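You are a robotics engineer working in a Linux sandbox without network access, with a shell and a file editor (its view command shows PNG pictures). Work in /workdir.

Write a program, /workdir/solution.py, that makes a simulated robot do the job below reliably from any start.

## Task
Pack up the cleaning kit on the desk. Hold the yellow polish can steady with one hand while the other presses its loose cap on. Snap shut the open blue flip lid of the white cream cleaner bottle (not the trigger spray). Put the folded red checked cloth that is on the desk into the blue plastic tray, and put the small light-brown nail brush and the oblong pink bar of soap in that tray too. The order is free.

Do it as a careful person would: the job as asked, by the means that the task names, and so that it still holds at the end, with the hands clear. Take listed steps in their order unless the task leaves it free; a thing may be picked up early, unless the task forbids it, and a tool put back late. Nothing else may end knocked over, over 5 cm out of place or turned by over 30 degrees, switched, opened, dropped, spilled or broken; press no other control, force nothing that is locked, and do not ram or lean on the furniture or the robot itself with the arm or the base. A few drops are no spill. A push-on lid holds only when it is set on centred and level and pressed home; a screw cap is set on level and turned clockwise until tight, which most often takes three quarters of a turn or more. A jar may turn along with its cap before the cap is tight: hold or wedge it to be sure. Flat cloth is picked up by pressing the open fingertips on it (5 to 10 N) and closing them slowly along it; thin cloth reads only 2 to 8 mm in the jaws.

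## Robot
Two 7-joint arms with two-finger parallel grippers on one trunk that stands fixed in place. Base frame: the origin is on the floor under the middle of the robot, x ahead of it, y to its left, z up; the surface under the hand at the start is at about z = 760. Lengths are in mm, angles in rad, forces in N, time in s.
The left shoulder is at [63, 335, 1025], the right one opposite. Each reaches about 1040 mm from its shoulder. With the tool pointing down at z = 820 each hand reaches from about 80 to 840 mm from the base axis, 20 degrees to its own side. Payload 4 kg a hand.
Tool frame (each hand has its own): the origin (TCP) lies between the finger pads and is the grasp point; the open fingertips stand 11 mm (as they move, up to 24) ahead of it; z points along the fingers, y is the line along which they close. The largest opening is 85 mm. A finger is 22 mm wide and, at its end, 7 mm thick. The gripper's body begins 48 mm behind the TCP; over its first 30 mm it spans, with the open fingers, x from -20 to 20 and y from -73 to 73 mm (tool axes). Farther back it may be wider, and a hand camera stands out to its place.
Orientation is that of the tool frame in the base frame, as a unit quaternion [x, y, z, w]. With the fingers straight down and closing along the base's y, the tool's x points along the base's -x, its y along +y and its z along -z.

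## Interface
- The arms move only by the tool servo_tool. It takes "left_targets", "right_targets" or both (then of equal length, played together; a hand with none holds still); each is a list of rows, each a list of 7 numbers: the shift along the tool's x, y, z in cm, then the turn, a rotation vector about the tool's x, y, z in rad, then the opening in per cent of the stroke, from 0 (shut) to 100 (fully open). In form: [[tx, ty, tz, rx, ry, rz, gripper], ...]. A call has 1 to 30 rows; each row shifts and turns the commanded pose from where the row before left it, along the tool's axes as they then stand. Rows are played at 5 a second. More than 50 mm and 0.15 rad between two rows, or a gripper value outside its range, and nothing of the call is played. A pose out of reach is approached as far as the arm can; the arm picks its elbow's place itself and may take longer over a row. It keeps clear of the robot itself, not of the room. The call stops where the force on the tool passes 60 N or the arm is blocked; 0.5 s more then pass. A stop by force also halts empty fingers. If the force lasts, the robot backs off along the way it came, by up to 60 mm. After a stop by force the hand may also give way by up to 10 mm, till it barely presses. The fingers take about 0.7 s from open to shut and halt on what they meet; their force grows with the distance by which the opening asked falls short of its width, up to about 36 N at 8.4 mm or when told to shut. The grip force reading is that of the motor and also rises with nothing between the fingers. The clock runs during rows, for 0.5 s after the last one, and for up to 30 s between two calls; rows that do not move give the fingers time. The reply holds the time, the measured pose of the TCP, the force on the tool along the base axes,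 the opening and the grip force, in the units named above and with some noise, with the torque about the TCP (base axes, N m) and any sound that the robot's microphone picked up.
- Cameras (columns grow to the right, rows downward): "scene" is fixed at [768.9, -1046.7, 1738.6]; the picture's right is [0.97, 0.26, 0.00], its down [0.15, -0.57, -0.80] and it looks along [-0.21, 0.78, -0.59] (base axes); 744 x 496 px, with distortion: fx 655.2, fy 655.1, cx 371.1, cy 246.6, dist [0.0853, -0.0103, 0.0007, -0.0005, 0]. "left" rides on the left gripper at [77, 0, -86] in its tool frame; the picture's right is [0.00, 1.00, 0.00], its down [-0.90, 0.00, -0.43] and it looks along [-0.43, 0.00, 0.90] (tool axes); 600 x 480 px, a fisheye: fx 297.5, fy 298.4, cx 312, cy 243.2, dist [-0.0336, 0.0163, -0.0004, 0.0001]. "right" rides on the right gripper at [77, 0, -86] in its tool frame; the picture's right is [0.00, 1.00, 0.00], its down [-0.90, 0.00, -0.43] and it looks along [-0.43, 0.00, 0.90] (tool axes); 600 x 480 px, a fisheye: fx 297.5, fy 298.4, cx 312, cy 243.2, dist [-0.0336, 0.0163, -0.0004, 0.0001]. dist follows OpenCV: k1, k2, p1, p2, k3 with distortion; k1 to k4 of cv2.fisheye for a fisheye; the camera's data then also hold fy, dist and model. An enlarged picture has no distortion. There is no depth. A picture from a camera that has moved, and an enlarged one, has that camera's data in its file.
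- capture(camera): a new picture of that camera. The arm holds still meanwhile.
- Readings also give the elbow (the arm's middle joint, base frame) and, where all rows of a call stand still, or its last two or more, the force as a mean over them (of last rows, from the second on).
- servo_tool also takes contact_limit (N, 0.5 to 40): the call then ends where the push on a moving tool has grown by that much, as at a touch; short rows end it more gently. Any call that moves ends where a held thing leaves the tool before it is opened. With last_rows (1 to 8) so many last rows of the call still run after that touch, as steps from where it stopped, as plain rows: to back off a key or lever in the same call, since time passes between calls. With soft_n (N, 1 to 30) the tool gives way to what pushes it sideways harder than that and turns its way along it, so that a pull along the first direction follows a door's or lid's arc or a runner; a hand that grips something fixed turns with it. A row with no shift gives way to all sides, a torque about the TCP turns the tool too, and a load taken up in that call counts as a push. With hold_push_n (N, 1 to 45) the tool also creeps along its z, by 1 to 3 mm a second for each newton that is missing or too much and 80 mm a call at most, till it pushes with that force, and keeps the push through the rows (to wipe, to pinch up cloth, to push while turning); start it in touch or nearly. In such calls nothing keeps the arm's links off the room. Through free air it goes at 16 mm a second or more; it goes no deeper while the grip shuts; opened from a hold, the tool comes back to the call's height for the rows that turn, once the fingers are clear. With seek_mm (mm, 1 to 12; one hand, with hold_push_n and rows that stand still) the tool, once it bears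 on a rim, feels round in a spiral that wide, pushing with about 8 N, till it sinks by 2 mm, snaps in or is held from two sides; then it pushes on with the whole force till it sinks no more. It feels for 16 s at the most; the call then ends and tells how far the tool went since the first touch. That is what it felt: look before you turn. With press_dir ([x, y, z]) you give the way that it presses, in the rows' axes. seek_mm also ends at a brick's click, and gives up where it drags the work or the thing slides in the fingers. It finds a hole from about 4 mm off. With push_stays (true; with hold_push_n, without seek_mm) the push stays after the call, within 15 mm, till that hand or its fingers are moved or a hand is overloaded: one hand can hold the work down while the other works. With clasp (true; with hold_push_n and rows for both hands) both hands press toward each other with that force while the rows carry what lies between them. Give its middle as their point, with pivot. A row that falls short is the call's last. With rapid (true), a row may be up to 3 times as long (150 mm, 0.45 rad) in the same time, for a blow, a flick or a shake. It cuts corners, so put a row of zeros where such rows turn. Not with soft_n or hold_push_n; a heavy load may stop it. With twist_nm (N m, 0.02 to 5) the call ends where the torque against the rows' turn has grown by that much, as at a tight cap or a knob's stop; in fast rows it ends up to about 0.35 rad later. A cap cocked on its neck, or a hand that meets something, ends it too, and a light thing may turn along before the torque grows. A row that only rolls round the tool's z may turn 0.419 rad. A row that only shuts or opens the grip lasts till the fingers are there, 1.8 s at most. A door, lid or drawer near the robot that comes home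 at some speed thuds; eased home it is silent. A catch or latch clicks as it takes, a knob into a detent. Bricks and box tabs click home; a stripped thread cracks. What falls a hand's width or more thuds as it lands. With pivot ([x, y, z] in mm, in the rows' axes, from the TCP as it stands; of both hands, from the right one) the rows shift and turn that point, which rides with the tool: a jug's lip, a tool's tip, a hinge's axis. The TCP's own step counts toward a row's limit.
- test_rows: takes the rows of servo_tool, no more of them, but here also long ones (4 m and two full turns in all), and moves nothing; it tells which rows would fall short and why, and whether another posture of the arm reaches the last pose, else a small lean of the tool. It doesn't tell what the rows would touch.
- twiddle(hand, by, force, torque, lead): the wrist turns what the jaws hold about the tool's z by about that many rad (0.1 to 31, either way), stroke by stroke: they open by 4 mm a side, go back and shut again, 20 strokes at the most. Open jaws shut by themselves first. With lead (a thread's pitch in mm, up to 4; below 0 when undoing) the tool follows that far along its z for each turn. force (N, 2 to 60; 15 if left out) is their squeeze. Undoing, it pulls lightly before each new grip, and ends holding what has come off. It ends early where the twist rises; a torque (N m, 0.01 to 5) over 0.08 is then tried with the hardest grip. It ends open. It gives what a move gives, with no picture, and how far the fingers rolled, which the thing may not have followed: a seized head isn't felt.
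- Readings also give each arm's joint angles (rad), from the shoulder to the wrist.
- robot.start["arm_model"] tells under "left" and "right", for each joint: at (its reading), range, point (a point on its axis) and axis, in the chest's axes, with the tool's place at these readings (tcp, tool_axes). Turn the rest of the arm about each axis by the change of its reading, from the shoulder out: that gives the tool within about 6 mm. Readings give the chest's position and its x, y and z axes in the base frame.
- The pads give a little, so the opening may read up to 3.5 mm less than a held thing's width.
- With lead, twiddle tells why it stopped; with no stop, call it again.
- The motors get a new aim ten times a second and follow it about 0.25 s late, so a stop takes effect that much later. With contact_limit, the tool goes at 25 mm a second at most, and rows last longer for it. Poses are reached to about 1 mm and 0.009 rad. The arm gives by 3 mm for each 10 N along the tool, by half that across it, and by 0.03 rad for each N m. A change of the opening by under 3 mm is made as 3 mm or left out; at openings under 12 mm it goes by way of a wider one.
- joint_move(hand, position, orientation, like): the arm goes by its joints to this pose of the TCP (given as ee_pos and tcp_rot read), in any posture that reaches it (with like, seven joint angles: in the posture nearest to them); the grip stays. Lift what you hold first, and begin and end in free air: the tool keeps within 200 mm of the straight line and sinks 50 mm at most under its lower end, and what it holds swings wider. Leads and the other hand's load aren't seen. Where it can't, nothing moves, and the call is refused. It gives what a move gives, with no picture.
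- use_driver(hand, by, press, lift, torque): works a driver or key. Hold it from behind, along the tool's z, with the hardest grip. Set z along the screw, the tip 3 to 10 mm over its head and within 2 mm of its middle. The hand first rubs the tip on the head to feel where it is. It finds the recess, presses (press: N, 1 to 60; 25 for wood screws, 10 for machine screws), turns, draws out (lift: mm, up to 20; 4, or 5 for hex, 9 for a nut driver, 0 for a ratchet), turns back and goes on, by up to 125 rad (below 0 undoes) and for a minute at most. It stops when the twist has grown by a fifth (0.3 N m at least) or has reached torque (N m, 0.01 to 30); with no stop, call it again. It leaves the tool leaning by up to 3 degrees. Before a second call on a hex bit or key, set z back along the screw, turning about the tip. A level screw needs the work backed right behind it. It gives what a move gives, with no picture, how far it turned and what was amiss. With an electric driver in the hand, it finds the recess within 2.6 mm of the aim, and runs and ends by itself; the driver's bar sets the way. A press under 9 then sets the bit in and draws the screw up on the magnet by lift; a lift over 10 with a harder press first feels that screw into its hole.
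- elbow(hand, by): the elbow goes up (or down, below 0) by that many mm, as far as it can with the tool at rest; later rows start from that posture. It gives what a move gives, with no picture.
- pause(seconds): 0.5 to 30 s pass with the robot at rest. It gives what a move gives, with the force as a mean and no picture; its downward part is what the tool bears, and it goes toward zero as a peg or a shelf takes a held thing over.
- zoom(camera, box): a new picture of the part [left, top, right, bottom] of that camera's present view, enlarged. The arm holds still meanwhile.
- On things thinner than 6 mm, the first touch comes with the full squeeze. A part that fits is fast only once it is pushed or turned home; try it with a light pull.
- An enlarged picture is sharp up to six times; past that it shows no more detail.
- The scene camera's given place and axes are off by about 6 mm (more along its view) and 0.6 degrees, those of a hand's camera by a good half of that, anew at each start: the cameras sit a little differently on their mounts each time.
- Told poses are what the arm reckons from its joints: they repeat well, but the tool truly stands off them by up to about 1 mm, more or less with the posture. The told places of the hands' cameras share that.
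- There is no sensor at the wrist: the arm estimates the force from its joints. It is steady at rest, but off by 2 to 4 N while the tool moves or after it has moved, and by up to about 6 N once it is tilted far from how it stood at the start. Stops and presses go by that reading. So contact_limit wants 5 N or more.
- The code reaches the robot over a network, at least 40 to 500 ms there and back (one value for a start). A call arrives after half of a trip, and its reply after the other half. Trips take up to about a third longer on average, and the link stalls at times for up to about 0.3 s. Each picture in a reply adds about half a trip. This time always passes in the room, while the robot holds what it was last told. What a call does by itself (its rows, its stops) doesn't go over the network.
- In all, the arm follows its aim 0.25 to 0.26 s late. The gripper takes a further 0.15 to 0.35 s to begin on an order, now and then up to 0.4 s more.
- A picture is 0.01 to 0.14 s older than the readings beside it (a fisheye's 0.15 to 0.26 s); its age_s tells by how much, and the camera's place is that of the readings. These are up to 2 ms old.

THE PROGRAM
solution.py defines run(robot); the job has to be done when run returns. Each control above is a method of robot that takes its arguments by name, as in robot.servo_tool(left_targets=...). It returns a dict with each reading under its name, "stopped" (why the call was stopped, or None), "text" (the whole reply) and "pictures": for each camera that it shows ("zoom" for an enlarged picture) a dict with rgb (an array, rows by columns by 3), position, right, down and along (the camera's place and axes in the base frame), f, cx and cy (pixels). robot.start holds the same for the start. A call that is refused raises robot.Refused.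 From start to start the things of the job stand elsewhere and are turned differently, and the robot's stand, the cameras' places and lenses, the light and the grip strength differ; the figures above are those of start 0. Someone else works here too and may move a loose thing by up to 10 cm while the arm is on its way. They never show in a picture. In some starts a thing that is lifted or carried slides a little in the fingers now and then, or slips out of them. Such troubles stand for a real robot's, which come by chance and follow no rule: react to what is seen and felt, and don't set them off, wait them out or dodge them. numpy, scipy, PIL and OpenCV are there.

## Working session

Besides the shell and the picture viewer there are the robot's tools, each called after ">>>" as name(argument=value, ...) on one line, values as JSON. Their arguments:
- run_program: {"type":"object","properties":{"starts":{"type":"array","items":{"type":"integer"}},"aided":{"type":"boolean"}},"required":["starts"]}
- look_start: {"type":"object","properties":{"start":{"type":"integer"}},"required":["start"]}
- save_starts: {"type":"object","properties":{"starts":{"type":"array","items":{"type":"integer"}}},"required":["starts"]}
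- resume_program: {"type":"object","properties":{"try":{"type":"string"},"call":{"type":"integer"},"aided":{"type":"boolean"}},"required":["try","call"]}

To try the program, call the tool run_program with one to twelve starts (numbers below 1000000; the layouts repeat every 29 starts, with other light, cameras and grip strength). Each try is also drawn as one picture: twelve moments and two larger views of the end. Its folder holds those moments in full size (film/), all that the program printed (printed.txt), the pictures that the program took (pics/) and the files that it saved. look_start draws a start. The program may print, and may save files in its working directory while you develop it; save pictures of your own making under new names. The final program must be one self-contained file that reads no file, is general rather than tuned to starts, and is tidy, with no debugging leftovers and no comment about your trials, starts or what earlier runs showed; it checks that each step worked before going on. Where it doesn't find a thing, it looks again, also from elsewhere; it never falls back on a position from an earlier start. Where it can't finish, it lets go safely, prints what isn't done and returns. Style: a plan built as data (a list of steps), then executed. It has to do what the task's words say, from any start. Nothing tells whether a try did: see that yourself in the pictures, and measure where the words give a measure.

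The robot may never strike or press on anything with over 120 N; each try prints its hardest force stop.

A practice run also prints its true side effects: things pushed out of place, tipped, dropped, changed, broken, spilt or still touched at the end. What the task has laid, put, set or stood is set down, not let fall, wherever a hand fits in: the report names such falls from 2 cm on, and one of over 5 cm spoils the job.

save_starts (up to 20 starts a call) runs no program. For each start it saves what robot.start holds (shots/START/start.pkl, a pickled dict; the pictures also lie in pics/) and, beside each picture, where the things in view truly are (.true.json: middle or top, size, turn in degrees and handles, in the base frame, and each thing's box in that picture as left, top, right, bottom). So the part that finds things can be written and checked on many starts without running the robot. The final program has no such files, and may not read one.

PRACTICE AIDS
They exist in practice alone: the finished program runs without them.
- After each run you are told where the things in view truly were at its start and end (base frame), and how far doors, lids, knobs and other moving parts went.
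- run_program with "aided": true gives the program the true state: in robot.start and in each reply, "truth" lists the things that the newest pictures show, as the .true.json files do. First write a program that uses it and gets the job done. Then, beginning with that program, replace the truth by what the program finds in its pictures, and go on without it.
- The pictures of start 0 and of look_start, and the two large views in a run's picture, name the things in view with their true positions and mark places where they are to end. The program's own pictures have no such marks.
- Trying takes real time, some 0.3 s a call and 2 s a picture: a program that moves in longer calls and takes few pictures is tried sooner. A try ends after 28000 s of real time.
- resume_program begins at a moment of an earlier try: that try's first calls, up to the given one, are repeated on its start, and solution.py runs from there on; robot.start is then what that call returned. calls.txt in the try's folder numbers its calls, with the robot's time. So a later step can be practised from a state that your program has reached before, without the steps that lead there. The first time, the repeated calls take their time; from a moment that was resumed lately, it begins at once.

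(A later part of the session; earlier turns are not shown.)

```bash
cd /workdir && cat dev/p6_skills.py
```

```text
# --------------------------------------------------------------------------- taking and setting down

HELD_WIDTHS = {"soap": (25, 63), "brush": (29, 41), "cap": (49, 60), "can": (52, 61), "cloth": (1.5, 40)}
PRESSES = (12, 20, 28, 36, 45, 54)
OPENINGS = {"soap": STROKE, "brush": 72}


def approach(grasps, farthest=90):
    return [grasps, grasps.backed(farthest / 2), grasps.backed(farthest)]


def holds(arm, kind):
    low, high = HELD_WIDTHS[kind]
    return low < arm.width < high


def check_hold(arm, kind):
    if not holds(arm, kind):
        raise Trouble(f"the {kind} is not in the {arm.side} hand, whose jaws read {arm.width:.0f} mm")


def lift(desk, arm, thing, height):
    """Raise the thing that the jaws have shut on, and check that it comes along."""
    check_hold(arm, thing.kind)
    arm.held, arm.load, arm.source = thing.kind, filling(thing, arm.pose), arm.pose
    del desk.things[thing.kind]
    desk.unsure.add(thing.kind)
    desk.handled.add(thing.kind)
    arm.move(arm.pose.raised(height), step=15)
    check_hold(arm, thing.kind)


def lower_to_touch(arm, height):
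    """Sink until something bears the load, expected with the TCP at this height.  A touch that
    comes early counts only if it comes again."""
    for _ in range(4):
        top = arm.pose.p[2]
        touched = arm.sink(max(top - height, 0) + 10, 6, step=3)
        if not touched or arm.pose.p[2] < height + 3 or top - arm.pose.p[2] < 3:
            return touched
    return True


def release(arm, opening):
    arm.grip(opening)
    arm.held = arm.load = None


def press_home(arm, forces):
    """Press down harder and harder until something is heard to snap; tells whether it was."""
    down = -UP @ arm.pose.R
    for force in forces:
        if arm.sounds:
            break
        if force <= MOST_PUSH:
            arm.play([arm.row()] * 6, hold_push_n=force, press_dir=down.tolist())
        else:
            step = down * force * GIVE / 8
            arm.play([arm.row(step)] * 8 + [arm.row()] * 3 + [arm.row(-step)] * 8)
    return bool(arm.sounds)


def tip_on(point, R, lead=0.0):
    """Poses that put the lowest edge of the shut fingertips on a point; lead picks a place along that edge."""
    edge = np.stack([-11 * np.tanh(30 * R[..., 2, 0]), lead + 0 * R[..., 2, 0], fingertip(0) + 0 * R[..., 2, 0]], axis=-1)
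    return Pose(point - (R @ edge[..., None])[..., 0], R)


# --------------------------------------------------------------------------- the flip lid

def lid_stroke(bottle, R, angles):
    """Poses whose fingertips lie on the back of the lid when it stands open by these angles.  They
    work outward from its middle to its front as it comes down."""
    lead = -7 * np.sign(R[..., 1] @ bottle.axes[:, 0])
    levers = np.interp(angles, rad([0, 45]), [36, 29])
    return [tip_on(bottle.placed(HINGE + spin(1, angle) @ [-lever, 0, LID_TOP + 3]), R, lead)
            for angle, lever in zip(angles, levers)]


def shut_lid(desk):
    """Swing the lid over with the shut fingertips and press it until it clicks."""
    arm = desk.nearer_arm("bottle")
    desk.park(desk.other(arm))
    bottle = desk.inspect(arm, "bottle")
    angles = np.linspace(min(max(bottle.lid + rad(32), rad(112)), rad(170)), 0, 12)
    R = facing(*grid(bottle.yaw + rad([90, -90]), rad([0, 15, 30])))
    stroke = lid_stroke(bottle, R, angles)
    cost = desk.rate(arm.side, [stroke[0].raised(55), stroke[0], stroke[-1]], 0, ("bottle",), desk.other(arm).balls())
    R, = cheapest(zip(cost + 2 * R[:, 2, 0], R), "the flip lid is out of reach")
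    desk.travel(arm, lid_stroke(bottle, R, angles)[0].raised(55))
    seen = desk.sight("bottle", [desk.look(arm)])
    if np.linalg.norm(seen.foot - bottle.foot) > 10:
        raise Moved("the bottle is not quite where it was")
    desk.things["bottle"] = bottle
    stroke = lid_stroke(bottle, R, angles)
    arm.grip(0)
    arm.creep(stroke[0])
    arm.sounds = ""
    arm.follow(stroke[1:], 3, contact_limit=15)
    clicked = arm.pose.gap(stroke[-1])[0] < 8 and press_home(arm, PRESSES)
    arm.move(arm.pose.raised(60), step=15)
    arm.grip(STROKE)
    if desk.inspect(arm, "bottle").lid < rad(40) and clicked:
        desk.fastened.add("bottle")


# --------------------------------------------------------------------------- filling the tray

FLOOR = 3.0                             # the tray's floor stands this far over the desk
GATHERED = (170, 135, 42)               # size of the cloth once it has been pinched up and set down


def in_tray(desk, kind):
    if kind in desk.unsure or "tray" not in desk.things:
        return False
    thing = desk.things[kind]
    return plan_distance(desk.things["tray"].local(thing.foot), TRAY_FLOOR, 12) < (-45 if kind == "cloth" else -5)


def berth(desk, side, thing, grasp, opening, near=None):
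    """The best place in the tray for a thing that is taken by this grasp, if need be near an earlier
    choice: its cost, the tool's pose and the thing as it will lie."""
    tray = desk.things["tray"]
    heading, pitch = grasp.attitude()
    x, y, yaw = grid(np.arange(-102, 103, 12.0), np.arange(-80, 81, 10.0), tray.yaw + rad(np.arange(0, 360, 15)))
    feet = tray.placed(np.column_stack([x, y, np.full(len(x), FLOOR)]))
    edges = Pose(feet, spin(2, yaw)).carry(ring(*thing.size[:2], thing.corner, 10)[::2])
    room = -plan_distance(tray.local(edges), TRAY_FLOOR, 12).max(axis=1)
    x, y, yaw, feet, edges, room = (each[room > 0] for each in (x, y, yaw, feet, edges, room))
    poses = Pose(feet + spin(2, yaw - heading) @ (grasp.p - thing.foot), facing(yaw, pitch))
    cost = desk.rate(side, [poses, poses.raised(75)], opening, (thing.kind, "cloth"), least=4)
    cost += np.maximum(8 - room, 0) / 8 - np.abs(x) / 40 + (np.abs(y) / 30 if thing.kind == "cloth" else -np.abs(y) / 60)
    for kind in ("cloth", "soap", "brush"):
        if kind != thing.kind and kind in desk.things:
            gap = distance(desk.things[kind], np.concatenate([edges, feet[:, None]], axis=1)).min(axis=1)
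            cost += np.maximum(12 - gap, 0) / 3 + np.where((gap < 3) & ("cloth" not in (kind, thing.kind)), np.inf, 0)
    far, angle = (near or grasp).gap(poses)
    best = np.argmin(cost + (far / 100 + angle) * (1 if near else 0.1))
    return cost[best], poses[best], replace(thing, foot=feet[best], yaw=thing.yaw + yaw[best] - heading)


def carry_to_tray(desk, arm, thing, grasp, opening, height):
    """Bring the held thing to this height over its place in the tray; returns the pose to set it down at."""
    pose = None
    for _ in range(4):
        tray = desk.things["tray"]
        pose, laid = cheapest([berth(desk, arm.side, thing, grasp, opening, pose)], f"no room for the {thing.kind}")
        desk.travel(arm, pose.raised(height))
        check_hold(arm, thing.kind)
        seen = desk.sight("tray", [desk.look(each) for each in desk.arms.values()])
        if np.linalg.norm(seen.foot - tray.foot) < 8 and abs(wrapped(seen.yaw - tray.yaw, math.pi)) < 0.06:
            return pose, laid
    raise Trouble("the tray does not stay put")


def leave_in_tray(desk, arm, laid, opening):
    """Let go, rise and see where the thing lies."""
    release(arm, opening)
    arm.move(arm.pose.raised(75), step=15)
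    desk.things[laid.kind] = laid
    arm.grip(STROKE)
    desk.inspect(arm, laid.kind)


def cloth_pinch(desk):
    """The best arm and pinch: in the cloth's middle, or as near it as leaves the fingers room."""
    cloth = desk.things["cloth"]
    x, y, turn = grid(*[np.arange(-75, 76, 15)] * 2, rad(np.arange(0, 360, 15)))
    spots = np.column_stack([x, y, 45 + 0 * x])
    on = plan_distance(spots, np.divide(cloth.size[:2], 2), 40) < -22
    grasps = Pose(cloth.placed(spots[on]), facing(cloth.yaw + turn[on], 0))
    price = (np.hypot(x, y) / 15 + 2 * np.abs(np.sin(2 * turn)))[on]
    options = []
    for side, arm in desk.arms.items():
        cost = price + desk.rate(side, approach(grasps, 120) + [grasps.raised(-30)], STROKE, ("cloth",), least=15)
        options += zip(cost + np.linalg.norm(cloth.foot - shoulder(side)) / 200, itertools.repeat(arm), grasps)
    return cheapest(options, "the cloth is out of reach")


def stow_cloth(desk):
    """Pinch the cloth up and let it down into one end of the tray."""
    arm, grasp = cloth_pinch(desk)
    hang = 170 + np.linalg.norm((grasp.p - desk.things["cloth"].foot)[:2])
    desk.park(desk.other(arm))
    desk.close_in(arm, "cloth", grasp, (130, 50))
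    if not lower_to_touch(arm, DESK + 16):
        raise Trouble("the fingertips did not meet the cloth")
    arm.play([arm.row()] * 3, hold_push_n=8)
    rows = []
    for arm.asked in np.linspace(0.95 * STROKE, 0, 20):
        rows.append(arm.row())
    arm.play(rows + rows[-1:] * 3, hold_push_n=8)
    grasp = Pose(np.array([*arm.pose.p[:2], DESK + 34]), arm.pose.R)
    cloth = Thing("cloth", np.array([*arm.pose.p[:2], DESK]), grasp.attitude()[0], extent=GATHERED)
    lift(desk, arm, cloth, hang)
    pose, laid = carry_to_tray(desk, arm, cloth, grasp, 50, hang + 15)
    arm.follow([pose], 15, contact_limit=8)
    check_hold(arm, "cloth")
    leave_in_tray(desk, arm, laid, 50)


def bar_grasp(desk, thing, skip=()):
    """The best arm and grasp across an oblong thing, with their cost.  The jaws may stand askew to it:
    it turns to them as they shut."""
    width, height = thing.size[1], thing.size[2] - (15 if thing.kind == "soap" else 11)
    flip, skew, pitch, bank, slide = grid([0, 180], [-27, -18, -9, 0, 9, 18, 27], [0, 12, 24, 34, 44, 54], [-8, 0, 8], [-14, 0, 14])
    R = facing(thing.yaw + rad(flip + skew), rad(pitch), rad(bank))
    tips = np.array([(x, y, fingertip(width)) for x in (-10, 10) for y in (-width / 2 - 6, width / 2 + 6)])
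    short = 2 - height - (R[:, 2] @ tips.T).min(axis=1)
    grasps = Pose(thing.placed(np.column_stack([slide, 0 * slide, height + 0 * slide])), R).backed((short / -R[:, 2, 2])[:, None])
    price = (skew / 18) ** 2 + np.abs(bank) / 5 + np.abs(slide) / 14 + (pitch / 55) ** 2
    options = []
    for side, arm in desk.arms.items():
        cost = price + desk.rate(side, approach(grasps) + [grasps.raised(45)], OPENINGS[thing.kind], (thing.kind, *skip))
        for tilt in np.unique(pitch):
            best = np.argmin(np.where(pitch == tilt, cost, np.inf))
            if pitch[best] == tilt:
                options.append((cost[best], arm, grasps[best]))
    for option in sorted(options, key=lambda option: option[0]):
        if np.isfinite(option[0]) and np.isfinite(berth(desk, option[1].side, thing, option[2], width + 14)[0]):
            return option
    return np.inf, None, None


def stow_bar(desk, kind):
    """Take the soap or the brush and set it down on the tray's floor."""
    thing = desk.things[kind]
    cost, arm, grasp = bar_grasp(desk, thing)
    if "can" in desk.things and cost > 3:
        freer, free_arm, free_grasp = bar_grasp(desk, thing, ("can",))
        if cost > freer + 3:
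            shift_can_from(desk, np.vstack([arm_balls(free_arm.side, pose, STROKE) for pose in approach(free_grasp)]))
            cost, arm, grasp = bar_grasp(desk, thing)
    if arm is None:
        raise Trouble(f"no grasp reaches the {kind}")
    desk.park(desk.other(arm))
    arm.grip(OPENINGS[kind])
    grasp = desk.close_in(arm, kind, grasp, (90, 40))
    arm.grip(0)
    thing = desk.things[kind]
    thing = replace(thing, yaw=thing.yaw + wrapped(grasp.attitude()[0] - thing.yaw, math.pi))
    lift(desk, arm, thing, 45)
    opening = arm.width + 14
    pose, laid = carry_to_tray(desk, arm, thing, grasp, opening, 75)
    arm.follow([pose.raised(20)], 5, contact_limit=10)
    lower_to_touch(arm, pose.p[2])
    leave_in_tray(desk, arm, laid, opening)


# --------------------------------------------------------------------------- the can and its cap

CAN_GRIP, CAP_GRIP = 118.0, 34.0        # heights at which they are held, over their own undersides
CAP_TURN = 30.0                         # and at which a fallen cap is, however it lies
CAP_SQUEEZE = 47.0                      # an opening that holds the thin cap without crushing it


def can_plan(desk, suits):
    """The arm and the grasp to hold the can by, and the least shift after which suits(arm, pose, can) holds."""
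    can = desk.things["can"]
    options = []
    for side, arm in desk.arms.items():
        headings = bearing(side, can.foot) + rad(np.arange(-72, 73, 12))
        holds = turned_about(can.foot + CAN_GRIP * UP, facing(headings, rad(85)))
        costs = desk.rate(side, approach(holds, 120), STROKE, ("can",), wrist=LEVEL)
        for i in np.flatnonzero(np.isfinite(costs)):
            options.append((costs[i], arm, holds[i], np.zeros(3)))
            options += [(costs[i] + 3 + far / 50, arm, holds[i], spin(2, rad(way)) @ [far, 0, 0])
                        for far in (45, 90, 140, 200) for way in range(0, 360, 30)]
    best = (np.inf,)
    for cost, arm, hold, shift in sorted(options, key=lambda option: option[0]):
        if cost >= best[0]:
            break
        if can_way_is_clear(desk, arm, hold, shift):
            total = cost + suits(arm, hold.shifted(shift), replace(can, foot=can.foot + shift))
            best = min(best, (total, arm, hold, shift), key=lambda option: option[0])
    return cheapest([best], "the can can't be held where it is needed")


def can_way_is_clear(desk, arm, hold, shift, least=12):
    can = desk.things["can"]
    way = hold.toward(hold.shifted(shift), 9)
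    gaps = desk.clearance(arm_balls(arm.side, way.raised(6), STROKE, filling(can, hold)), ("can",))
    return (np.isfinite(strain(arm.side, way[1:], LEVEL)).all() and gaps.min() > min(least, gaps[0] - 1)
            and desk.clutter.edge_distance(way.p)[-1] > 50) or not shift.any()


def take_can(desk, arm, hold):
    desk.park(desk.other(arm))
    desk.close_in(arm, "can", hold, (120, 60))
    arm.grip(0)
    check_hold(arm, "can")
    arm.held = "can"
    desk.things["can"] = Thing("can", np.array([*arm.pose.p[:2], DESK]))


def carry_can(desk, arm, shift):
    """Carry the can just clear of the desk and stand it down again, still held."""
    if not shift.any():
        return
    start = arm.pose
    if desk.can_home is None:
        desk.can_home = desk.things["can"].foot
    arm.move(start.raised(7), start.raised(7).shifted(shift), step=10)
    desk.things["can"] = Thing("can", np.array([*arm.pose.p[:2], DESK]))
    lower_to_touch(arm, start.p[2])
    check_hold(arm, "can")


def leave_can(arm):
    release(arm, STROKE)
    arm.move(arm.pose.backed(110), step=15)


def shift_can_from(desk, balls):
    """Stand the can clear of the room that another move needs."""
    def suits(arm, pose, can):
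        return 0 if (distance(can, balls[:, :3]) - balls[:, 3]).min() > 30 else np.inf

    arm, hold, shift = can_plan(desk, suits)
    take_can(desk, arm, hold)
    carry_can(desk, arm, shift)
    leave_can(arm)


def cap_is_upright(desk):
    """Feel for the closed end on top of the cap."""
    cap = desk.things["cap"]
    if cap.tipped:
        return False
    tops = tip_on(cap.foot + cap.size[2] * UP, facing(*grid(rad(np.arange(0, 360, 30)), rad([0, 15, 30, 45]))))
    arm, top = cheapest([(cost, arm, top) for side, arm in desk.arms.items()
                         for cost, top in zip(desk.rate(side, [tops, tops.raised(60)], STROKE, ("cap",)), tops)],
                        "the cap is out of reach")
    desk.park(desk.other(arm))
    desk.travel(arm, top.raised(60))
    arm.grip(0)
    touched = lower_to_touch(arm, top.p[2])
    arm.move(top.raised(60), step=15)
    arm.grip(STROKE)
    return touched


def free_spot(desk, side, pitches):
    """The cost and the place of the best spot for the cap, with a heading from which it can be taken at both pitches."""
    cap = desk.things["cap"]
    spots = level(DESK + CAP_TURN, (420, 860), (-400, 420), 40).reshape(-1, 3)
    room = desk.clearance(np.column_stack([spots, np.zeros(len(spots))])[:, None], ("cap",))
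    spots = spots[(room > 75) & (desk.clutter.edge_distance(spots) > 90)]
    index, heading = grid(np.arange(len(spots)), rad(np.arange(0, 360, 20)))
    stages = [stage for pitch in pitches for stage in approach(Pose(spots[index], facing(heading, pitch)))]
    cost = desk.rate(side, stages, STROKE, ("cap",)) + np.linalg.norm(spots[index] - cap.foot, axis=1) / 200
    return min(zip(cost, spots[index], heading), key=lambda option: option[0], default=(np.inf, None, None))


def cap_turn(desk, closed):
    """The arm, the grasp and the last pose of a quarter turn: the end toward the camera rises as the pitch grows."""
    cap = desk.things["cap"]
    headings = rad(np.arange(0, 360, 9))
    skew = np.abs(wrapped(headings - cap.yaw - math.pi / 2, math.pi)) * cap.tipped
    options = []
    for (side, arm), pitches in itertools.product(desk.arms.items(), rad([(-45, 30), (-30, 45), (-15, 58)])):
        spot_cost, spot, heading = free_spot(desk, side, pitches)
        for first, second in (pitches, pitches[::-1]) if np.isfinite(spot_cost) else ():
            grasps = turned_about(cap.foot + CAP_TURN * UP, facing(headings, first))
            cost = spot_cost + desk.rate(side, approach(grasps) + [grasps.raised(45)], STROKE, ("cap",)) + (skew / 0.3) ** 2
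            wrong_way = closed is not None and np.cos(headings - closed) * (second - first) < 0
            cost[(skew > 0.5) | wrong_way] = np.inf
            options += [(each, arm, grasp, Pose(spot, facing(heading, second))) for each, grasp in zip(cost, grasps)]
    return cheapest(options, "no grasp reaches the fallen cap")


def turn_cap(desk, closed):
    """Turn the cap by a quarter and set it down on a free spot.  Takes and returns the heading of a
    lying cap's closed end, where that is known."""
    stood = not desk.things["cap"].tipped
    arm, grasp, goal = cap_turn(desk, closed)
    desk.park(desk.other(arm))
    desk.close_in(arm, "cap", grasp, (90, 45))
    arm.grip(CAP_SQUEEZE)
    lift(desk, arm, desk.things["cap"], 45)
    desk.travel(arm, goal.raised(45))
    lower_to_touch(arm, goal.p[2] + 3)
    check_hold(arm, "cap")
    release(arm, STROKE)
    arm.move(arm.pose.backed(90), step=15)
    desk.things["cap"] = Thing("cap", goal.p - CAP_TURN * UP)
    heading, pitch = goal.attitude()
    lies = desk.inspect(arm, "cap").tipped and stood
    return heading + math.pi * (pitch < grasp.attitude()[1]) if lies else None


def right_cap(desk):
    """Stand a cap that may have fallen over on its rim again."""
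    desk.inspect(desk.nearer_arm("cap"), "cap")
    closed = None
    for _ in range(5):
        if cap_is_upright(desk):
            return
        closed = turn_cap(desk, closed)
    raise Trouble("the cap can't be stood on its rim")


def capping(desk, side, can, holder_balls):
    """The cost of the best way to cap the held can, the grasp on the cap and the pose that seats it."""
    heading, pitch = np.meshgrid(rad(np.arange(0, 360, 15)), rad([0, 12, 22, 31, 39, 46]))
    R = facing(heading.ravel(), pitch.ravel())
    picks = turned_about(desk.things["cap"].foot + CAP_GRIP * UP, R)
    seats = picks.shifted(can.foot + CAP_SEAT * UP - desk.things["cap"].foot)
    seat_cost = desk.rate(side, [seats, seats.raised(55)], STROKE, ("cap", "can"), holder_balls).reshape(pitch.shape)
    if not np.isfinite(seat_cost).any():
        return np.inf, None, None
    can_balls = np.column_stack([can.foot + np.array(FILLINGS["can"])[:, :3], np.array(FILLINGS["can"])[:, 3] - 6])
    pick_cost = desk.rate(side, approach(picks) + [picks.raised(45)], STROKE, ("cap", "can"),
                          np.vstack([holder_balls, can_balls])).reshape(pitch.shape)
    total = pick_cost.min(axis=1) + seat_cost.min(axis=1) + (pitch[:, 0] / rad(40)) ** 2
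    row = np.argmin(total)
    pick, seat = (row * pitch.shape[1] + np.argmin(cost[row]) for cost in (pick_cost, seat_cost))
    return total[row], picks[pick], seats[seat]


def centre_cap(desk, holder, capper):
    """Steer the cap over the can by the holding hand's camera; returns how far it has to sink."""
    hang = -CAP_GRIP * UP
    for _ in range(5):
        check_hold(capper, "cap")
        view = desk.look(holder)
        seat = yellow_edge(view, desk.things["can"].foot + BAND[1] * UP, begins=False) + (CAP_SEAT - BAND[1]) * UP
        hang = yellow_edge(view, capper.pose.p + hang, begins=True) - capper.pose.p
        way = seat - capper.pose.p - hang
        if np.linalg.norm(way[:2]) < 1.6:
            return -way[2]
        capper.move(capper.pose.shifted(way * [1, 1, 0]), step=5)
    raise Trouble("the cap can't be centred over the can")


def set_cap_on(desk, holder, capper, seat):
    """Let the held cap down over the can's dome until it sits on its seat."""
    desk.travel(capper, seat.raised(55))
    for _ in range(3):
        capper.move(Pose(np.array([*capper.pose.p[:2], seat.p[2] + 37]), seat.R), step=8)
        seated = capper.pose.p[2] - centre_cap(desk, holder, capper)
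        capper.sounds = ""
        if lower_to_touch(capper, seated) and capper.pose.p[2] < seated + 6:
            return check_hold(capper, "cap")
    capper.move(capper.pose.raised(40), step=8)
    raise Trouble("the cap does not sit down on the can")


def press_cap(desk, capper):
    """Press the cap by its sides and, if that is not enough, on its top.  If it won't snap on, take it off again."""
    seated, load = capper.pose, capper.load
    snapped = press_home(capper, PRESSES[:2])
    release(capper, STROKE)
    capper.move(seated.raised(55), step=12)
    if not snapped:
        capper.grip(0)
        top = tip_on(desk.things["can"].foot + (CAP_SEAT + SIZES["cap"][2]) * UP, seated.R)
        capper.move(top.raised(15), step=10)
        snapped = lower_to_touch(capper, top.p[2]) and press_home(capper, PRESSES[1:])
        capper.move(top.raised(40), step=12)
        capper.grip(STROKE)
    if not snapped:
        capper.creep(seated)
        capper.grip(CAP_SQUEEZE)
        capper.held, capper.load = "cap", load
        capper.move(seated.raised(55), step=8)
        raise Trouble("the cap did not snap on")


def cap_can(desk):
    """Hold the can with one hand; with the other set the cap on and press it home."""
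    if "cap" in desk.handled:
        right_cap(desk)
    holder, hold, shift = can_plan(
        desk, lambda arm, pose, can: capping(desk, desk.other(arm).side, can, arm_balls(arm.side, pose, 57))[0])
    capper = desk.other(holder)
    take_can(desk, holder, hold)
    carry_can(desk, holder, shift)
    can = desk.things["can"]
    grasp, seat = cheapest([capping(desk, capper.side, can, holder.balls())], "the cap can't be brought to the can")
    desk.close_in(capper, "cap", grasp, (90, 45))
    capper.grip(CAP_SQUEEZE)
    lift(desk, capper, desk.things["cap"], 45)
    set_cap_on(desk, holder, capper, seat)
    press_cap(desk, capper)
    desk.fastened.add("can")
    desk.park(capper)
    if desk.can_home is not None:
        shifts = np.linspace(desk.can_home - can.foot, 0, 8)
        carry_can(desk, holder, next(each for each in shifts if can_way_is_clear(desk, holder, holder.pose, each, 3)))
    desk.things["cap"] = Thing("cap", desk.things["can"].foot + CAP_SEAT * UP)
    leave_can(holder)


# --------------------------------------------------------------------------- the job

def get_ready(desk):
    """Turn both hands' cameras toward the desk and take stock of it."""
    for side, pose in LOOKOUTS[:2]:
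        desk.arms[side].swing(pose)
    desk.survey(KINDS)


def put_back(desk, arm):
    """Bring the held thing over the place it was taken from."""
    desk.travel(arm, arm.source.raised(170 if arm.held == "cloth" else 45))


def let_go(desk, arm):
    """After trouble: set down whatever is held, and open the jaws clear of it."""
    if arm.held == "can":
        leave_can(arm)
    if arm.held and holds(arm, arm.held):
        attempt(desk, put_back, arm)
    if arm.held and holds(arm, arm.held):
        lower_to_touch(arm, arm.source.p[2])
        release(arm, arm.width + 20)
        arm.move(arm.pose.raised(70), step=15)
    release(arm, STROKE)


@dataclass
class Step:
    what: str
    needs: tuple                        # the things whose places it has to know
    do: callable
    done: callable


def stowing(kind, name, do):
    return Step(f"put the {name} in the tray", (kind, "tray"), do, partial(in_tray, kind=kind))


PLAN = [
    Step("look over the desk", (), get_ready, lambda desk: desk.clutter is not None),
    Step("snap the flip lid shut", ("bottle",), shut_lid, lambda desk: "bottle" in desk.fastened),
    stowing("cloth", "cloth", stow_cloth),
    stowing("soap", "soap", partial(stow_bar, kind="soap")),
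    stowing("brush", "nail brush", partial(stow_bar, kind="brush")),
    Step("press the cap on the can", ("can", "cap"), cap_can, lambda desk: "can" in desk.fastened),
]
ROUNDS, TRIES = 2, 4


def attempt(desk, action, subject):
    """Returns the trouble that the action ran into, if any."""
    try:
        return action(desk, subject)
    except (Trouble, desk.robot.Refused) as trouble:
        print(trouble)
        return trouble


def carry_out(desk, step):
    desk.locate(step.needs)
    if not step.done(desk):
        step.do(desk)


def run(robot):
    desk = Desk(robot)
    for step in PLAN * ROUNDS:
        for _ in range(TRIES):
            trouble = None if step.done(desk) else attempt(desk, carry_out, step)
            if trouble:
                desk.unsure.update(() if isinstance(trouble, Moved) else step.needs)
                for arm in sorted(desk.arms.values(), key=lambda each: each.held == "can"):
                    attempt(desk, let_go, arm)
    for arm in desk.arms.values():
        attempt(desk, Desk.park, arm)
    undone = [step.what for step in PLAN if not step.done(desk)]
    print("Not done: " + "; ".join(undone) if undone else "All done.")
```

```bash
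cd /workdir && cat dev/debug.py dev/drop.py dev/f.sh dev/vt11.py dev/vlib.py dev/ed.py; ls runs | tail -20
```

```text
# ---- DEV ONLY
import re, pickle, time, traceback
_NAMES=dict(can='furniture polish can',cap='lid',bottle='cream cleaner',cloth='checked cloth',tray='blue plastic tray',brush='nail brush',soap='bar of soap')
_T={}; _LOG=[]; _VIEWS=[]; _S={'n':0,'t':0}
def _log(*a): _LOG.append(' '.join(str(x) for x in a))
def _r(v,n=0): return str(np.round(np.asarray(v,float),n).tolist()).replace('.0,',',').replace('.0]',']').replace(' ','')
def _inhand(h,P):
    k=_S['desk'].arms[h].held if 'desk' in _S else None; t=k and _T.get(_NAMES[k])
    return f"[{k} {_r((np.array(t['centre'])-P.p)@P.R)} t{t.get('tilt')}]" if t and t['n']==_S['n'] else ''
class _Spy:
    def __init__(s,r): s._r=r; s.start=r.start; s.Refused=r.Refused
    def __getattr__(s,name):
        f=getattr(s._r,name)
        def g(**k):
            r=f(**k); _S['n']+=1
            if name=='capture': _S['pic']=r['pictures'][k['camera']]
            held=[_NAMES[a.held] for a in _S['desk'].arms.values() if a.held] if 'desk' in _S else []
            for t in [t for t in r.get('truth') or [] if t['name'] in _NAMES.values() and t.get('centre',[0,0])[1]>-650]:
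                o=_T.get(t['name']); _T[t['name']]=dict(t,n=_S['n'])
                if o and 'centre' in t and t['name'] not in held and np.linalg.norm(np.subtract(o['centre'],t['centre']))>6: _log(f"   JUMP#{o['n']}-{_S['n']}",t['name'],_r(o['centre']),_r(t['centre']),o.get('yaw'),t.get('yaw'),t.get('tilt'))
            h=k.get('hand') or k.get('camera') or ('left' if 'left_targets' in k else 'right')
            if r.get('stopped'): r['stopped']=re.sub(r'stopped in row (\d+) \(\w+ hand\): ',r'r\1 ',r['stopped']).split('; the commanded')[0]
            if h+'_ee_pos' in r:
                _S['t']=r['clock']; P=Pose(np.array(r[h+'_ee_pos']),Rotation.from_quat(r[h+'_tcp_rot']).as_matrix())
                o={a:b for a,b in k.items() if a in('contact_limit','hold_push_n')}
                _log(f"#{_S['n']} t{r['clock']:.0f} {h[0]} {'swing' if name=='joint_move' else len(k.get(h+'_targets',[]))}",*o.values(),_r(P.p,1),_r(np.degrees(P.attitude())),'F'+_r(r[h+'_force']),f"w{r[h+'_width']}",'J'+_r(r[h+'_joint angles'][2:],1),
                     ('STOP '+r['stopped'][:110].replace('the force on the tool changed by as much as was asked','touch')) if r['stopped'] else '',('HEARD '+str(r['heard'])) if r.get('heard') else '',_inhand(h,P))
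            return r
        return g
def _tr(k):
    t=_T.get(_NAMES[k]); return t and {a:b for a,b in t.items() if a in('centre','yaw','tilt','foot_top_z','n')}
_note=Desk.note
def _note2(self,kind,views,near=None):
    others=[e for e in self.things.values() if e.kind!=kind]; t=_note(self,kind,views,near); tr=_T.get(_NAMES[kind]); e=''
    if t and tr:
        e='err'+_r(t.foot[:2]-np.array(tr['centre'][:2]))+' %.0fd'%wrapped(np.degrees(t.yaw)-tr.get('yaw',0)-(90 if kind in('tray','bottle') else 0),360 if kind=='bottle' else 180)*(kind not in('can','cap','cloth'))+f" z{tr['centre'][2]:.0f} tilt{tr.get('tilt')}"
    q='' if not t else _r(t.size) if kind=='cloth' else 'q%.2f'%agreement(t,[Window(v,t,others,20) for v in views])[0]
    _log(f"   see#{_S['n']}",kind,len(views),_r(t.foot[:2]) if t else f'NONE {_tr(kind)}',f'{np.degrees(t.yaw):.0f}' if t else '',f'lid{np.degrees(t.lid):.0f}' if t and kind=='bottle' else f'tip{t.tipped}' if t and t.tipped else '',q,e); return t
Desk.note=_note2
_lk=Desk.look
def _look(self,arm):
    first=arm.mount is None; view=_lk(self,arm); picture=_S['pic']; balls=np.vstack([e.balls() for e in self.arms.values()])
    if first: _log('   mount',arm.side,_r(arm.mount,1))
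    _VIEWS.append(dict(n=_S['n'],side=arm.side,shift=arm.pose.R@arm.mount,picture={a:b for a,b in picture.items() if a!='rgb'},jpg=cv2.imencode('.png',picture['rgb'])[1],tint=view.tint,balls=balls,truth=dict(_T),things={k:(t.foot,t.yaw,t.lid,t.extent,t.tipped) for k,t in self.things.items()},poses={s:(a.pose.p,a.pose.R) for s,a in self.arms.items()}))
    return view
Desk.look=_look
_ye=yellow_edge
def yellow_edge(view,guess,begins):
    r=_ye(view,guess,begins); t=_tr('cap' if begins else 'can')
    _log('   edge','cap' if begins else 'can',_r(r,1),'err',t and _r(r-[*t['centre'][:2],t['foot_top_z'][0]+(0 if begins else 160)],1)); return r
_attempt=attempt
def attempt(desk,action,subject):
    _S['desk']=desk; _log('==',action.__name__,getattr(subject,'what',None) or subject.side,f'cpu{time.process_time():.0f}')
    def a(d,s):
        try: action(d,s)
        except (Trouble,desk.robot.Refused) as e: _log('TROUBLE',e); print(f"#{_S['n']}",end=' '); raise
    return _attempt(desk,a,subject)
_run=run
def run(robot):
    try: _run(_Spy(robot))
    except Exception: _log(traceback.format_exc()); raise
    finally:
        open('log.txt','w').write('\n'.join(_LOG)+'\n'); pickle.dump(_VIEWS,open('views.pkl','wb'))

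# ---- DEV: deliberate drops in mid-carry
import random
_DROPS=dict(soap=1,brush=1,cap=1,cloth=1); ROUNDS=1
_travel=Desk.travel
def _tv(self,arm,goal):
    k=arm.held
    if _DROPS.get(k,0)>0 and arm.pose.gap(goal)[0]>80 and not _S.get('putting'):
        _DROPS[k]-=1; got=[]; play=arm.play
        arm.play=lambda rows,**o: got.extend(rows); arm.follow(self.route(arm,goal),25); arm.play=play
        n=max(1,int(len(got)*random.uniform(*dict(cloth=(.3,.55),cap=(.2,.7)).get(k,(.25,.6))))); w=min(100,(arm.width+(12 if k!='cloth' else 45))/.85)
        rows=got[:n]+[r[:6]+[w] for r in got[n:n+4]]+[[0]*6+[w]]*4
        arm.play(rows); arm.play([arm.row()]*3); _log('DROP',k,n,len(got),_r(arm.pose.p)); raise Trouble('dropped '+k)
    return _travel(self,arm,goal)
Desk.travel=_tv
_pb=put_back
def put_back(desk,arm):
    _S['putting']=True
    try: _pb(desk,arm)
    finally: _S['putting']=False
f () 
{ 
    awk -v a=$2 -v b=$3 '{if(match($0,/#[0-9]+/)){n=substr($0,RSTART+1,RLENGTH-1)+0}} n>=a&&n<=b' runs/$1/log.txt | grep -E "$4" | cut -c1-${5:-130};
    echo
}
# vt11.py run:n:kind[:count] : refind a fallen thing from scratch in the views up to n
exec(open('dev/vlib.py').read())
for a in sys.argv[1:]:
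    run,n,k,c=(a.split(':')+['4'])[:4]; ns=[d['n'] for d in pickle.load(open(f'runs/{run}/views.pkl','rb')) if d['n']<=int(n)][-int(c):]
    vs=list(runviews(run,ns).values()); d=vs[-1].d; tr=d['truth'][NAMES[k]]
    o=[Thing(a,f,y,l,extent=e) for a,(f,y,l,e,*_) in d['things'].items() if a!=k]; t0=time.time()
    t=find(k,vs,o,None,True); line=f"{a} tilt{tr['tilt']} yaw{tr['yaw']} -> "
    if t: line+=f"tip{t.tipped} yaw{np.degrees(wrapped(t.yaw)):.0f} err{np.round(t.foot[:2]-tr['centre'][:2])} q{agreement(t,[Window(v,t,o,20) for v in vs])[0]:.2f} {time.time()-t0:.0f}s"
    f=np.array([*tr['centre'][:2],760.]); G=first_guesses(k,f,True); W=[Window(v,G[0][0],o,45) for v in vs]; best={}
    for g in G:
        u=fitted(max(g,key=lambda t:match(t,W)),W,(10,4,2,.7)); best.setdefault(u.tipped,[]).append(round(match(u,W)))
    print(line,best,flush=True)
import sys,time,pickle,glob; sys.path.insert(0,'.')
exec(open('dev/final.py').read())
NAMES=dict(can='furniture polish can',cap='lid',bottle='cream cleaner',cloth='checked cloth',tray='blue plastic tray',brush='nail brush',soap='bar of soap')
import os
CAL=not os.environ.get('NOCAL')
def runviews(run,ns=None):
    out={}; M={}
    for d in pickle.load(open(f'runs/{run}/views.pkl','rb')):
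        P=Pose(*d['poses'][d['side']])
        if 'shift' not in d and d['side'] not in M: M[d['side']]=mount_error(View(dict(d['picture'],rgb=cv2.imdecode(d['jpg'],1))),P)*CAL
        if ns is not None and d['n'] not in ns: continue
        p=dict(d['picture'],rgb=cv2.imdecode(d['jpg'],1)); v=View(p,np.r_[d["tint"],130][:3],d['balls'],d['shift'] if 'shift' in d else P.R@M[d['side']]); v.rgb=p['rgb']; v.d=d; out[d['n']]=v
    return out
def tthing(T,k):
    tr=T[NAMES[k]]; z=tr['foot_top_z'][0] if 'foot_top_z' in tr else 760.
    return Thing(k,np.array([*tr['centre'][:2],z]),rad(tr.get('yaw',0)+(90 if k in('tray','bottle') else 0)),rad(80))
def crop(v,thing,S=150,pad=1.3,more=()):
    u=v.project(np.vstack([q for q,_ in coloured_parts(thing)])); u=np.clip(u,0,[600,480]); m=(u.max(0)+u.min(0))/2; h=int((u.max(0)-u.min(0)).max()*pad)+4
    s=S/h; M=np.array([[s,0,S/2-s*m[0]],[0,s,S/2-s*m[1]]])
    a=cv2.warpAffine(v.rgb,M,(S,S),flags=cv2.INTER_CUBIC)
    mp=(np.dstack([v.colour(COLOURS[thing.kind]),v.colour(white)*.6,(1-v.open)*.7])*255).astype(np.uint8); b=cv2.warpAffine(mp,M,(S,S))
    for t in (thing,*more):
      for pts,_ in coloured_parts(t):
        q=(pts-v.origin)@v.axes.T; hull=cv2.convexHull((q[:,:2]/np.maximum(q[:,2:],1)).astype(np.float32),returnPoints=False)[:,0]
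        P=pts[hull]; P=np.vstack([np.linspace(x,y,8) for x,y in zip(P,np.roll(P,-1,0))])
        cv2.polylines(b,[np.round((v.project(P)*s+M[:,2])*16).astype(np.int32)],True,(255,255,255) if t is thing else (255,255,0),1,cv2.LINE_AA,4)
    return np.hstack([a,b])
def sheet(ims,cols,f='view/a.png'):
    ims=list(ims)+[0*ims[0]]*(-len(ims)%cols)
    cv2.imwrite(f,np.vstack([np.hstack(ims[i:i+cols]) for i in range(0,len(ims),cols)])[...,::-1])
def sub(f,a,b,n=1):
    f='/workdir/dev/'+f; s=open(f).read(); assert s.count(a)>=1,(f,a); assert n==0 or s.count(a)==1,('many',a); open(f,'w').write(s.replace(a,b))
def cut(f,a,b,new):
    f='/workdir/dev/'+f; s=open(f).read(); i=s.index(a); j=s.index(b,i) if b else len(s); open(f,'w').write(s[:i]+new+s[j:])
013_start11
013_start13
013_start14
013_start15
013_start16
013_start17
013_start18
013_start19
013_start4
013_start8
014_start19
014_start30
014_start33
014_start36
014_start40
015_start19
015_start30
015_start33
015_start36
015_start40
```

>>> run_program(starts=[29,31,32,34,35,37], aided=true)

```text
start 29: the program ran to its end; ended at 269 s after 118 calls; force stops 0; side effects: none; picture: runs/016_start29/film.png
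truly, at the start (base frame, mm): furniture polish can middle [682.0, -107.0, 857.0], turned 76.0 degrees; cream cleaner flip lid middle [570.0, -330.0, 987.0], turned to 80.0 degrees (shut 0.0, open 150.0); checked cloth middle [468.0, 177.0, 765.0], its own corners [[565.0, 81.0, 761.0], [553.0, 81.0, 768.0], [568.0, 123.0, 766.0], [564.0, 98.0, 764.0]], 25% lying open; blue plastic tray middle [443.0, -113.0, 790.0], turned -68.0 degrees; nail brush middle [795.0, 96.0, 777.0], turned 132.0 degrees; bar of soap middle [743.0, 220.0, 775.0], turned -20.0 degrees; cream cleaner middle [570.0, -350.0, 863.0], turned 0.0 degrees
truly, at the end (base frame, mm): furniture polish can middle [682.0, -107.0, 857.0], turned 76.0 degrees; cream cleaner flip lid middle [570.0, -350.0, 970.0], turned to 0.0 degrees (shut 0.0, open 150.0); checked cloth middle [490.0, -90.0, 780.0], its own corners [[497.0, -170.0, 765.0], [492.0, -155.0, 765.0], [466.0, -188.0, 775.0], [454.0, -191.0, 767.0]], 18% lying open; blue plastic tray middle [443.0, -113.0, 790.0], turned -68.0 degrees; nail brush middle [352.0, -94.0, 781.0], turned -23.0 degrees; bar of soap middle [396.0, -177.0, 779.0], turned -113.0 degrees; cream cleaner middle [570.0, -350.0, 863.0], turned 0.0 degrees; lid middle [682.0, -107.0, 950.0], turned -106.0 degrees
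truly, parts that move: cream cleaner flip lid turns from 0 (shut) to 150 (open) degrees: 80 at the start, 0 to 80 on the way, 0 at the end; spray bottle trigger turns from 0 (shut) to 20 (open) degrees: -0 at the start, -0 to -0 on the way, -0 at the end; left desk drawer slides from 0 (shut) to 380 (open) mm: 0 at the start, 0 to 0 on the way, 0 at the end
All done.

start 31: the program ran to its end; ended at 296 s after 118 calls; force stops 0; side effects: none; picture: runs/016_start31/film.png
truly, at the start (base frame, mm): furniture polish can middle [770.0, 24.0, 857.0], turned -85.0 degrees; cream cleaner flip lid middle [570.0, -230.0, 987.0], turned to 80.0 degrees (shut 0.0, open 150.0); checked cloth middle [468.0, 277.0, 765.0], its own corners [[565.0, 181.0, 761.0], [553.0, 181.0, 768.0], [568.0, 223.0, 766.0], [564.0, 198.0, 764.0]], 25% lying open; blue plastic tray middle [529.0, -35.0, 790.0], turned 94.0 degrees; nail brush middle [691.0, 395.0, 777.0], turned 72.0 degrees; bar of soap middle [812.0, 153.0, 775.0], turned -38.0 degrees; cream cleaner middle [570.0, -250.0, 863.0], turned 0.0 degrees
truly, at the end (base frame, mm): furniture polish can middle [771.0, 24.0, 857.0], turned -85.0 degrees; cream cleaner flip lid middle [570.0, -250.0, 970.0], turned to -0.0 degrees (shut 0.0, open 150.0); checked cloth middle [469.0, -34.0, 782.0], its own corners [[463.0, -85.0, 765.0], [449.0, -91.0, 765.0], [422.0, -112.0, 765.0], [415.0, -86.0, 765.0]], 16% lying open; blue plastic tray middle [529.0, -35.0, 790.0], turned 94.0 degrees; nail brush middle [601.0, 22.0, 781.0], turned 50.0 degrees; bar of soap middle [611.0, -68.0, 779.0], turned -26.0 degrees; cream cleaner middle [570.0, -250.0, 863.0], turned 0.0 degrees; spray bottle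 trigger middle [894.0, 344.0, 985.0], turned to -0.0 degrees (shut 0.0, open 20.0); tumbler middle [770.0, -580.0, 806.0], turned 0.0 degrees; coaster middle [610.0, -690.0, 763.0], turned 0.0 degrees
truly, parts that move: cream cleaner flip lid turns from 0 (shut) to 150 (open) degrees: 80 at the start, -0 to 80 on the way, -0 at the end; spray bottle trigger turns from 0 (shut) to 20 (open) degrees: -0 at the start, -0 to -0 on the way, -0 at the end
All done.

start 32: the program ran to its end; ended at 288 s after 127 calls; force stops 0; side effects: none; picture: runs/016_start32/film.png
truly, at the start (base frame, mm): furniture polish can middle [834.0, -109.0, 857.0], turned -45.0 degrees; cream cleaner flip lid middle [570.0, -330.0, 987.0], turned to 80.0 degrees (shut 0.0, open 150.0); checked cloth middle [468.0, 177.0, 765.0], its own corners [[565.0, 81.0, 761.0], [553.0, 81.0, 768.0], [568.0, 123.0, 766.0], [564.0, 98.0, 764.0]], 25% lying open; blue plastic tray middle [472.0, -110.0, 790.0], turned 178.0 degrees; nail brush middle [727.0, 93.0, 777.0], turned -64.0 degrees; bar of soap middle [839.0, 127.0, 775.0], turned 17.0 degrees; cream cleaner middle [570.0, -350.0, 863.0], turned 0.0 degrees
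truly, at the end (base frame, mm): furniture polish can middle [834.0, -109.0, 857.0], turned -45.0 degrees; cream cleaner flip lid middle [570.0, -350.0, 970.0], turned to -0.0 degrees (shut 0.0, open 150.0); checked cloth middle [472.0, -59.0, 783.0], its own corners [[577.0, -40.0, 771.0], [519.0, -89.0, 765.0], [542.0, -123.0, 782.0], [532.0, -131.0, 769.0]], 16% lying open; blue plastic tray middle [472.0, -110.0, 790.0], turned 178.0 degrees; nail brush middle [429.0, -187.0, 781.0], turned -47.0 degrees; bar of soap middle [523.0, -176.0, 779.0], turned -30.0 degrees; cream cleaner middle [570.0, -350.0, 863.0], turned 0.0 degrees; spray bottle trigger middle [894.0, 244.0, 985.0], turned to -0.0 degrees (shut 0.0, open 20.0)
truly, parts that move: cream cleaner flip lid turns from 0 (shut) to 150 (open) degrees: 80 at the start, -0 to 80 on the way, -0 at the end; spray bottle trigger turns from 0 (shut) to 20 (open) degrees: -0 at the start, -0 to -0 on the way, -0 at the end
All done.

start 34: the program ran to its end; ended at 338 s after 145 calls; force stops 0; side effects: none; picture: runs/016_start34/film.png
truly, at the start (base frame, mm): furniture polish can middle [924.0, 212.0, 857.0], turned 145.0 degrees; cream cleaner flip lid middle [670.0, -230.0, 987.0], turned to 80.0 degrees (shut 0.0, open 150.0); checked cloth middle [568.0, 277.0, 765.0], its own corners [[665.0, 181.0, 761.0], [653.0, 181.0, 768.0], [668.0, 223.0, 766.0], [664.0, 198.0, 764.0]], 25% lying open; blue plastic tray middle [567.0, -35.0, 790.0], turned 96.0 degrees; nail brush middle [788.0, 29.0, 777.0], turned 76.0 degrees; bar of soap middle [843.0, 371.0, 775.0], turned 13.0 degrees
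truly, at the end (base frame, mm): furniture polish can middle [924.0, 211.0, 857.0], turned 144.0 degrees; cream cleaner flip lid middle [670.0, -250.0, 970.0], turned to -0.0 degrees (shut 0.0, open 150.0); checked cloth middle [526.0, -19.0, 783.0], its own corners [[532.0, -116.0, 765.0], [507.0, -103.0, 768.0], [484.0, -95.0, 765.0], [469.0, -91.0, 765.0]], 14% lying open; blue plastic tray middle [567.0, -35.0, 790.0], turned 96.0 degrees; nail brush middle [641.0, 23.0, 781.0], turned -55.0 degrees; bar of soap middle [648.0, -63.0, 779.0], turned -24.0 degrees; cream cleaner middle [670.0, -250.0, 863.0], turned 0.0 degrees
truly, parts that move: cream cleaner flip lid turns from 0 (shut) to 150 (open) degrees: 80 at the start, -0 to 80 on the way, -0 at the end; spray bottle trigger turns from 0 (shut) to 20 (open) degrees: -0 at the start, -0 to -0 on the way, -0 at the end
#69 the soap is not where it was
All done.

start 35: the program ran to its end; ended at 274 s after 119 calls; force stops 0; side effects: none; picture: runs/016_start35/film.png
truly, at the start (base frame, mm): furniture polish can middle [690.0, 168.0, 857.0], turned 40.0 degrees; cream cleaner flip lid middle [620.0, -280.0, 987.0], turned to 80.0 degrees (shut 0.0, open 150.0); checked cloth middle [518.0, 227.0, 765.0], its own corners [[615.0, 131.0, 761.0], [603.0, 131.0, 768.0], [618.0, 173.0, 766.0], [614.0, 148.0, 764.0]], 25% lying open; blue plastic tray middle [487.0, -38.0, 790.0], turned -2.0 degrees; nail brush middle [847.0, 98.0, 777.0], turned -38.0 degrees; bar of soap middle [709.0, 49.0, 775.0], turned -22.0 degrees; cream cleaner middle [620.0, -300.0, 863.0], turned 0.0 degrees
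truly, at the end (base frame, mm): furniture polish can middle [690.0, 168.0, 857.0], turned 39.0 degrees; cream cleaner flip lid middle [620.0, -300.0, 970.0], turned to -0.0 degrees (shut 0.0, open 150.0); checked cloth middle [485.0, 9.0, 778.0], its own corners [[584.0, 10.0, 768.0], [548.0, -76.0, 773.0], [578.0, -27.0, 771.0], [572.0, -50.0, 766.0]], 18% lying open; blue plastic tray middle [487.0, -38.0, 790.0], turned -2.0 degrees; nail brush middle [433.0, -114.0, 781.0], turned -152.0 degrees; bar of soap middle [534.0, -119.0, 779.0], turned -47.0 degrees; cream cleaner middle [620.0, -300.0, 863.0], turned 0.0 degrees; lid middle [690.0, 168.0, 950.0], turned 17.0 degrees
truly, parts that move: cream cleaner flip lid turns from 0 (shut) to 150 (open) degrees: 80 at the start, -0 to 80 on the way, -0 at the end; spray bottle trigger turns from 0 (shut) to 20 (open) degrees: -0 at the start, -0 to -0 on the way, -0 at the end
All done.

start 37: the program ran to its end; ended at 313 s after 139 calls; force stops 0; side effects: none; picture: runs/016_start37/film.png
truly, at the start (base frame, mm): furniture polish can middle [732.0, -226.0, 857.0], turned -81.0 degrees; cream cleaner flip lid middle [570.0, -280.0, 987.0], turned to 80.0 degrees (shut 0.0, open 150.0); checked cloth middle [468.0, 227.0, 765.0], its own corners [[565.0, 131.0, 761.0], [553.0, 131.0, 768.0], [568.0, 173.0, 766.0], [564.0, 148.0, 764.0]], 25% lying open; blue plastic tray middle [503.0, -97.0, 790.0], turned -7.0 degrees; nail brush middle [756.0, 148.0, 777.0], turned 93.0 degrees; bar of soap middle [782.0, 266.0, 775.0], turned 15.0 degrees; cream cleaner middle [570.0, -300.0, 863.0], turned 0.0 degrees
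truly, at the end (base frame, mm): furniture polish can middle [733.0, -228.0, 857.0], turned -82.0 degrees; cream cleaner flip lid middle [570.0, -300.0, 970.0], turned to -0.0 degrees (shut 0.0, open 150.0); checked cloth middle [505.0, -43.0, 783.0], its own corners [[611.0, -26.0, 770.0], [551.0, -82.0, 765.0], [563.0, -117.0, 781.0], [559.0, -117.0, 766.0]], 16% lying open; blue plastic tray middle [503.0, -97.0, 790.0], turned -7.0 degrees; nail brush middle [443.0, -166.0, 781.0], turned 38.0 degrees; bar of soap middle [543.0, -170.0, 779.0], turned -49.0 degrees; cream cleaner middle [570.0, -300.0, 863.0], turned 0.0 degrees; lid middle [733.0, -228.0, 950.0], turned 41.0 degrees; spray bottle trigger middle [894.0, 294.0, 985.0], turned to -0.0 degrees (shut 0.0, open 20.0); tumbler middle [770.0, -630.0, 806.0], turned 0.0 degrees
truly, parts that move: cream cleaner flip lid turns from 0 (shut) to 150 (open) degrees: 80 at the start, 0 to 80 on the way, -0 at the end; spray bottle trigger turns from 0 (shut) to 20 (open) degrees: -0 at the start, -0 to -0 on the way, -0 at the end
#52 the soap is not quite where it was
All done.
```

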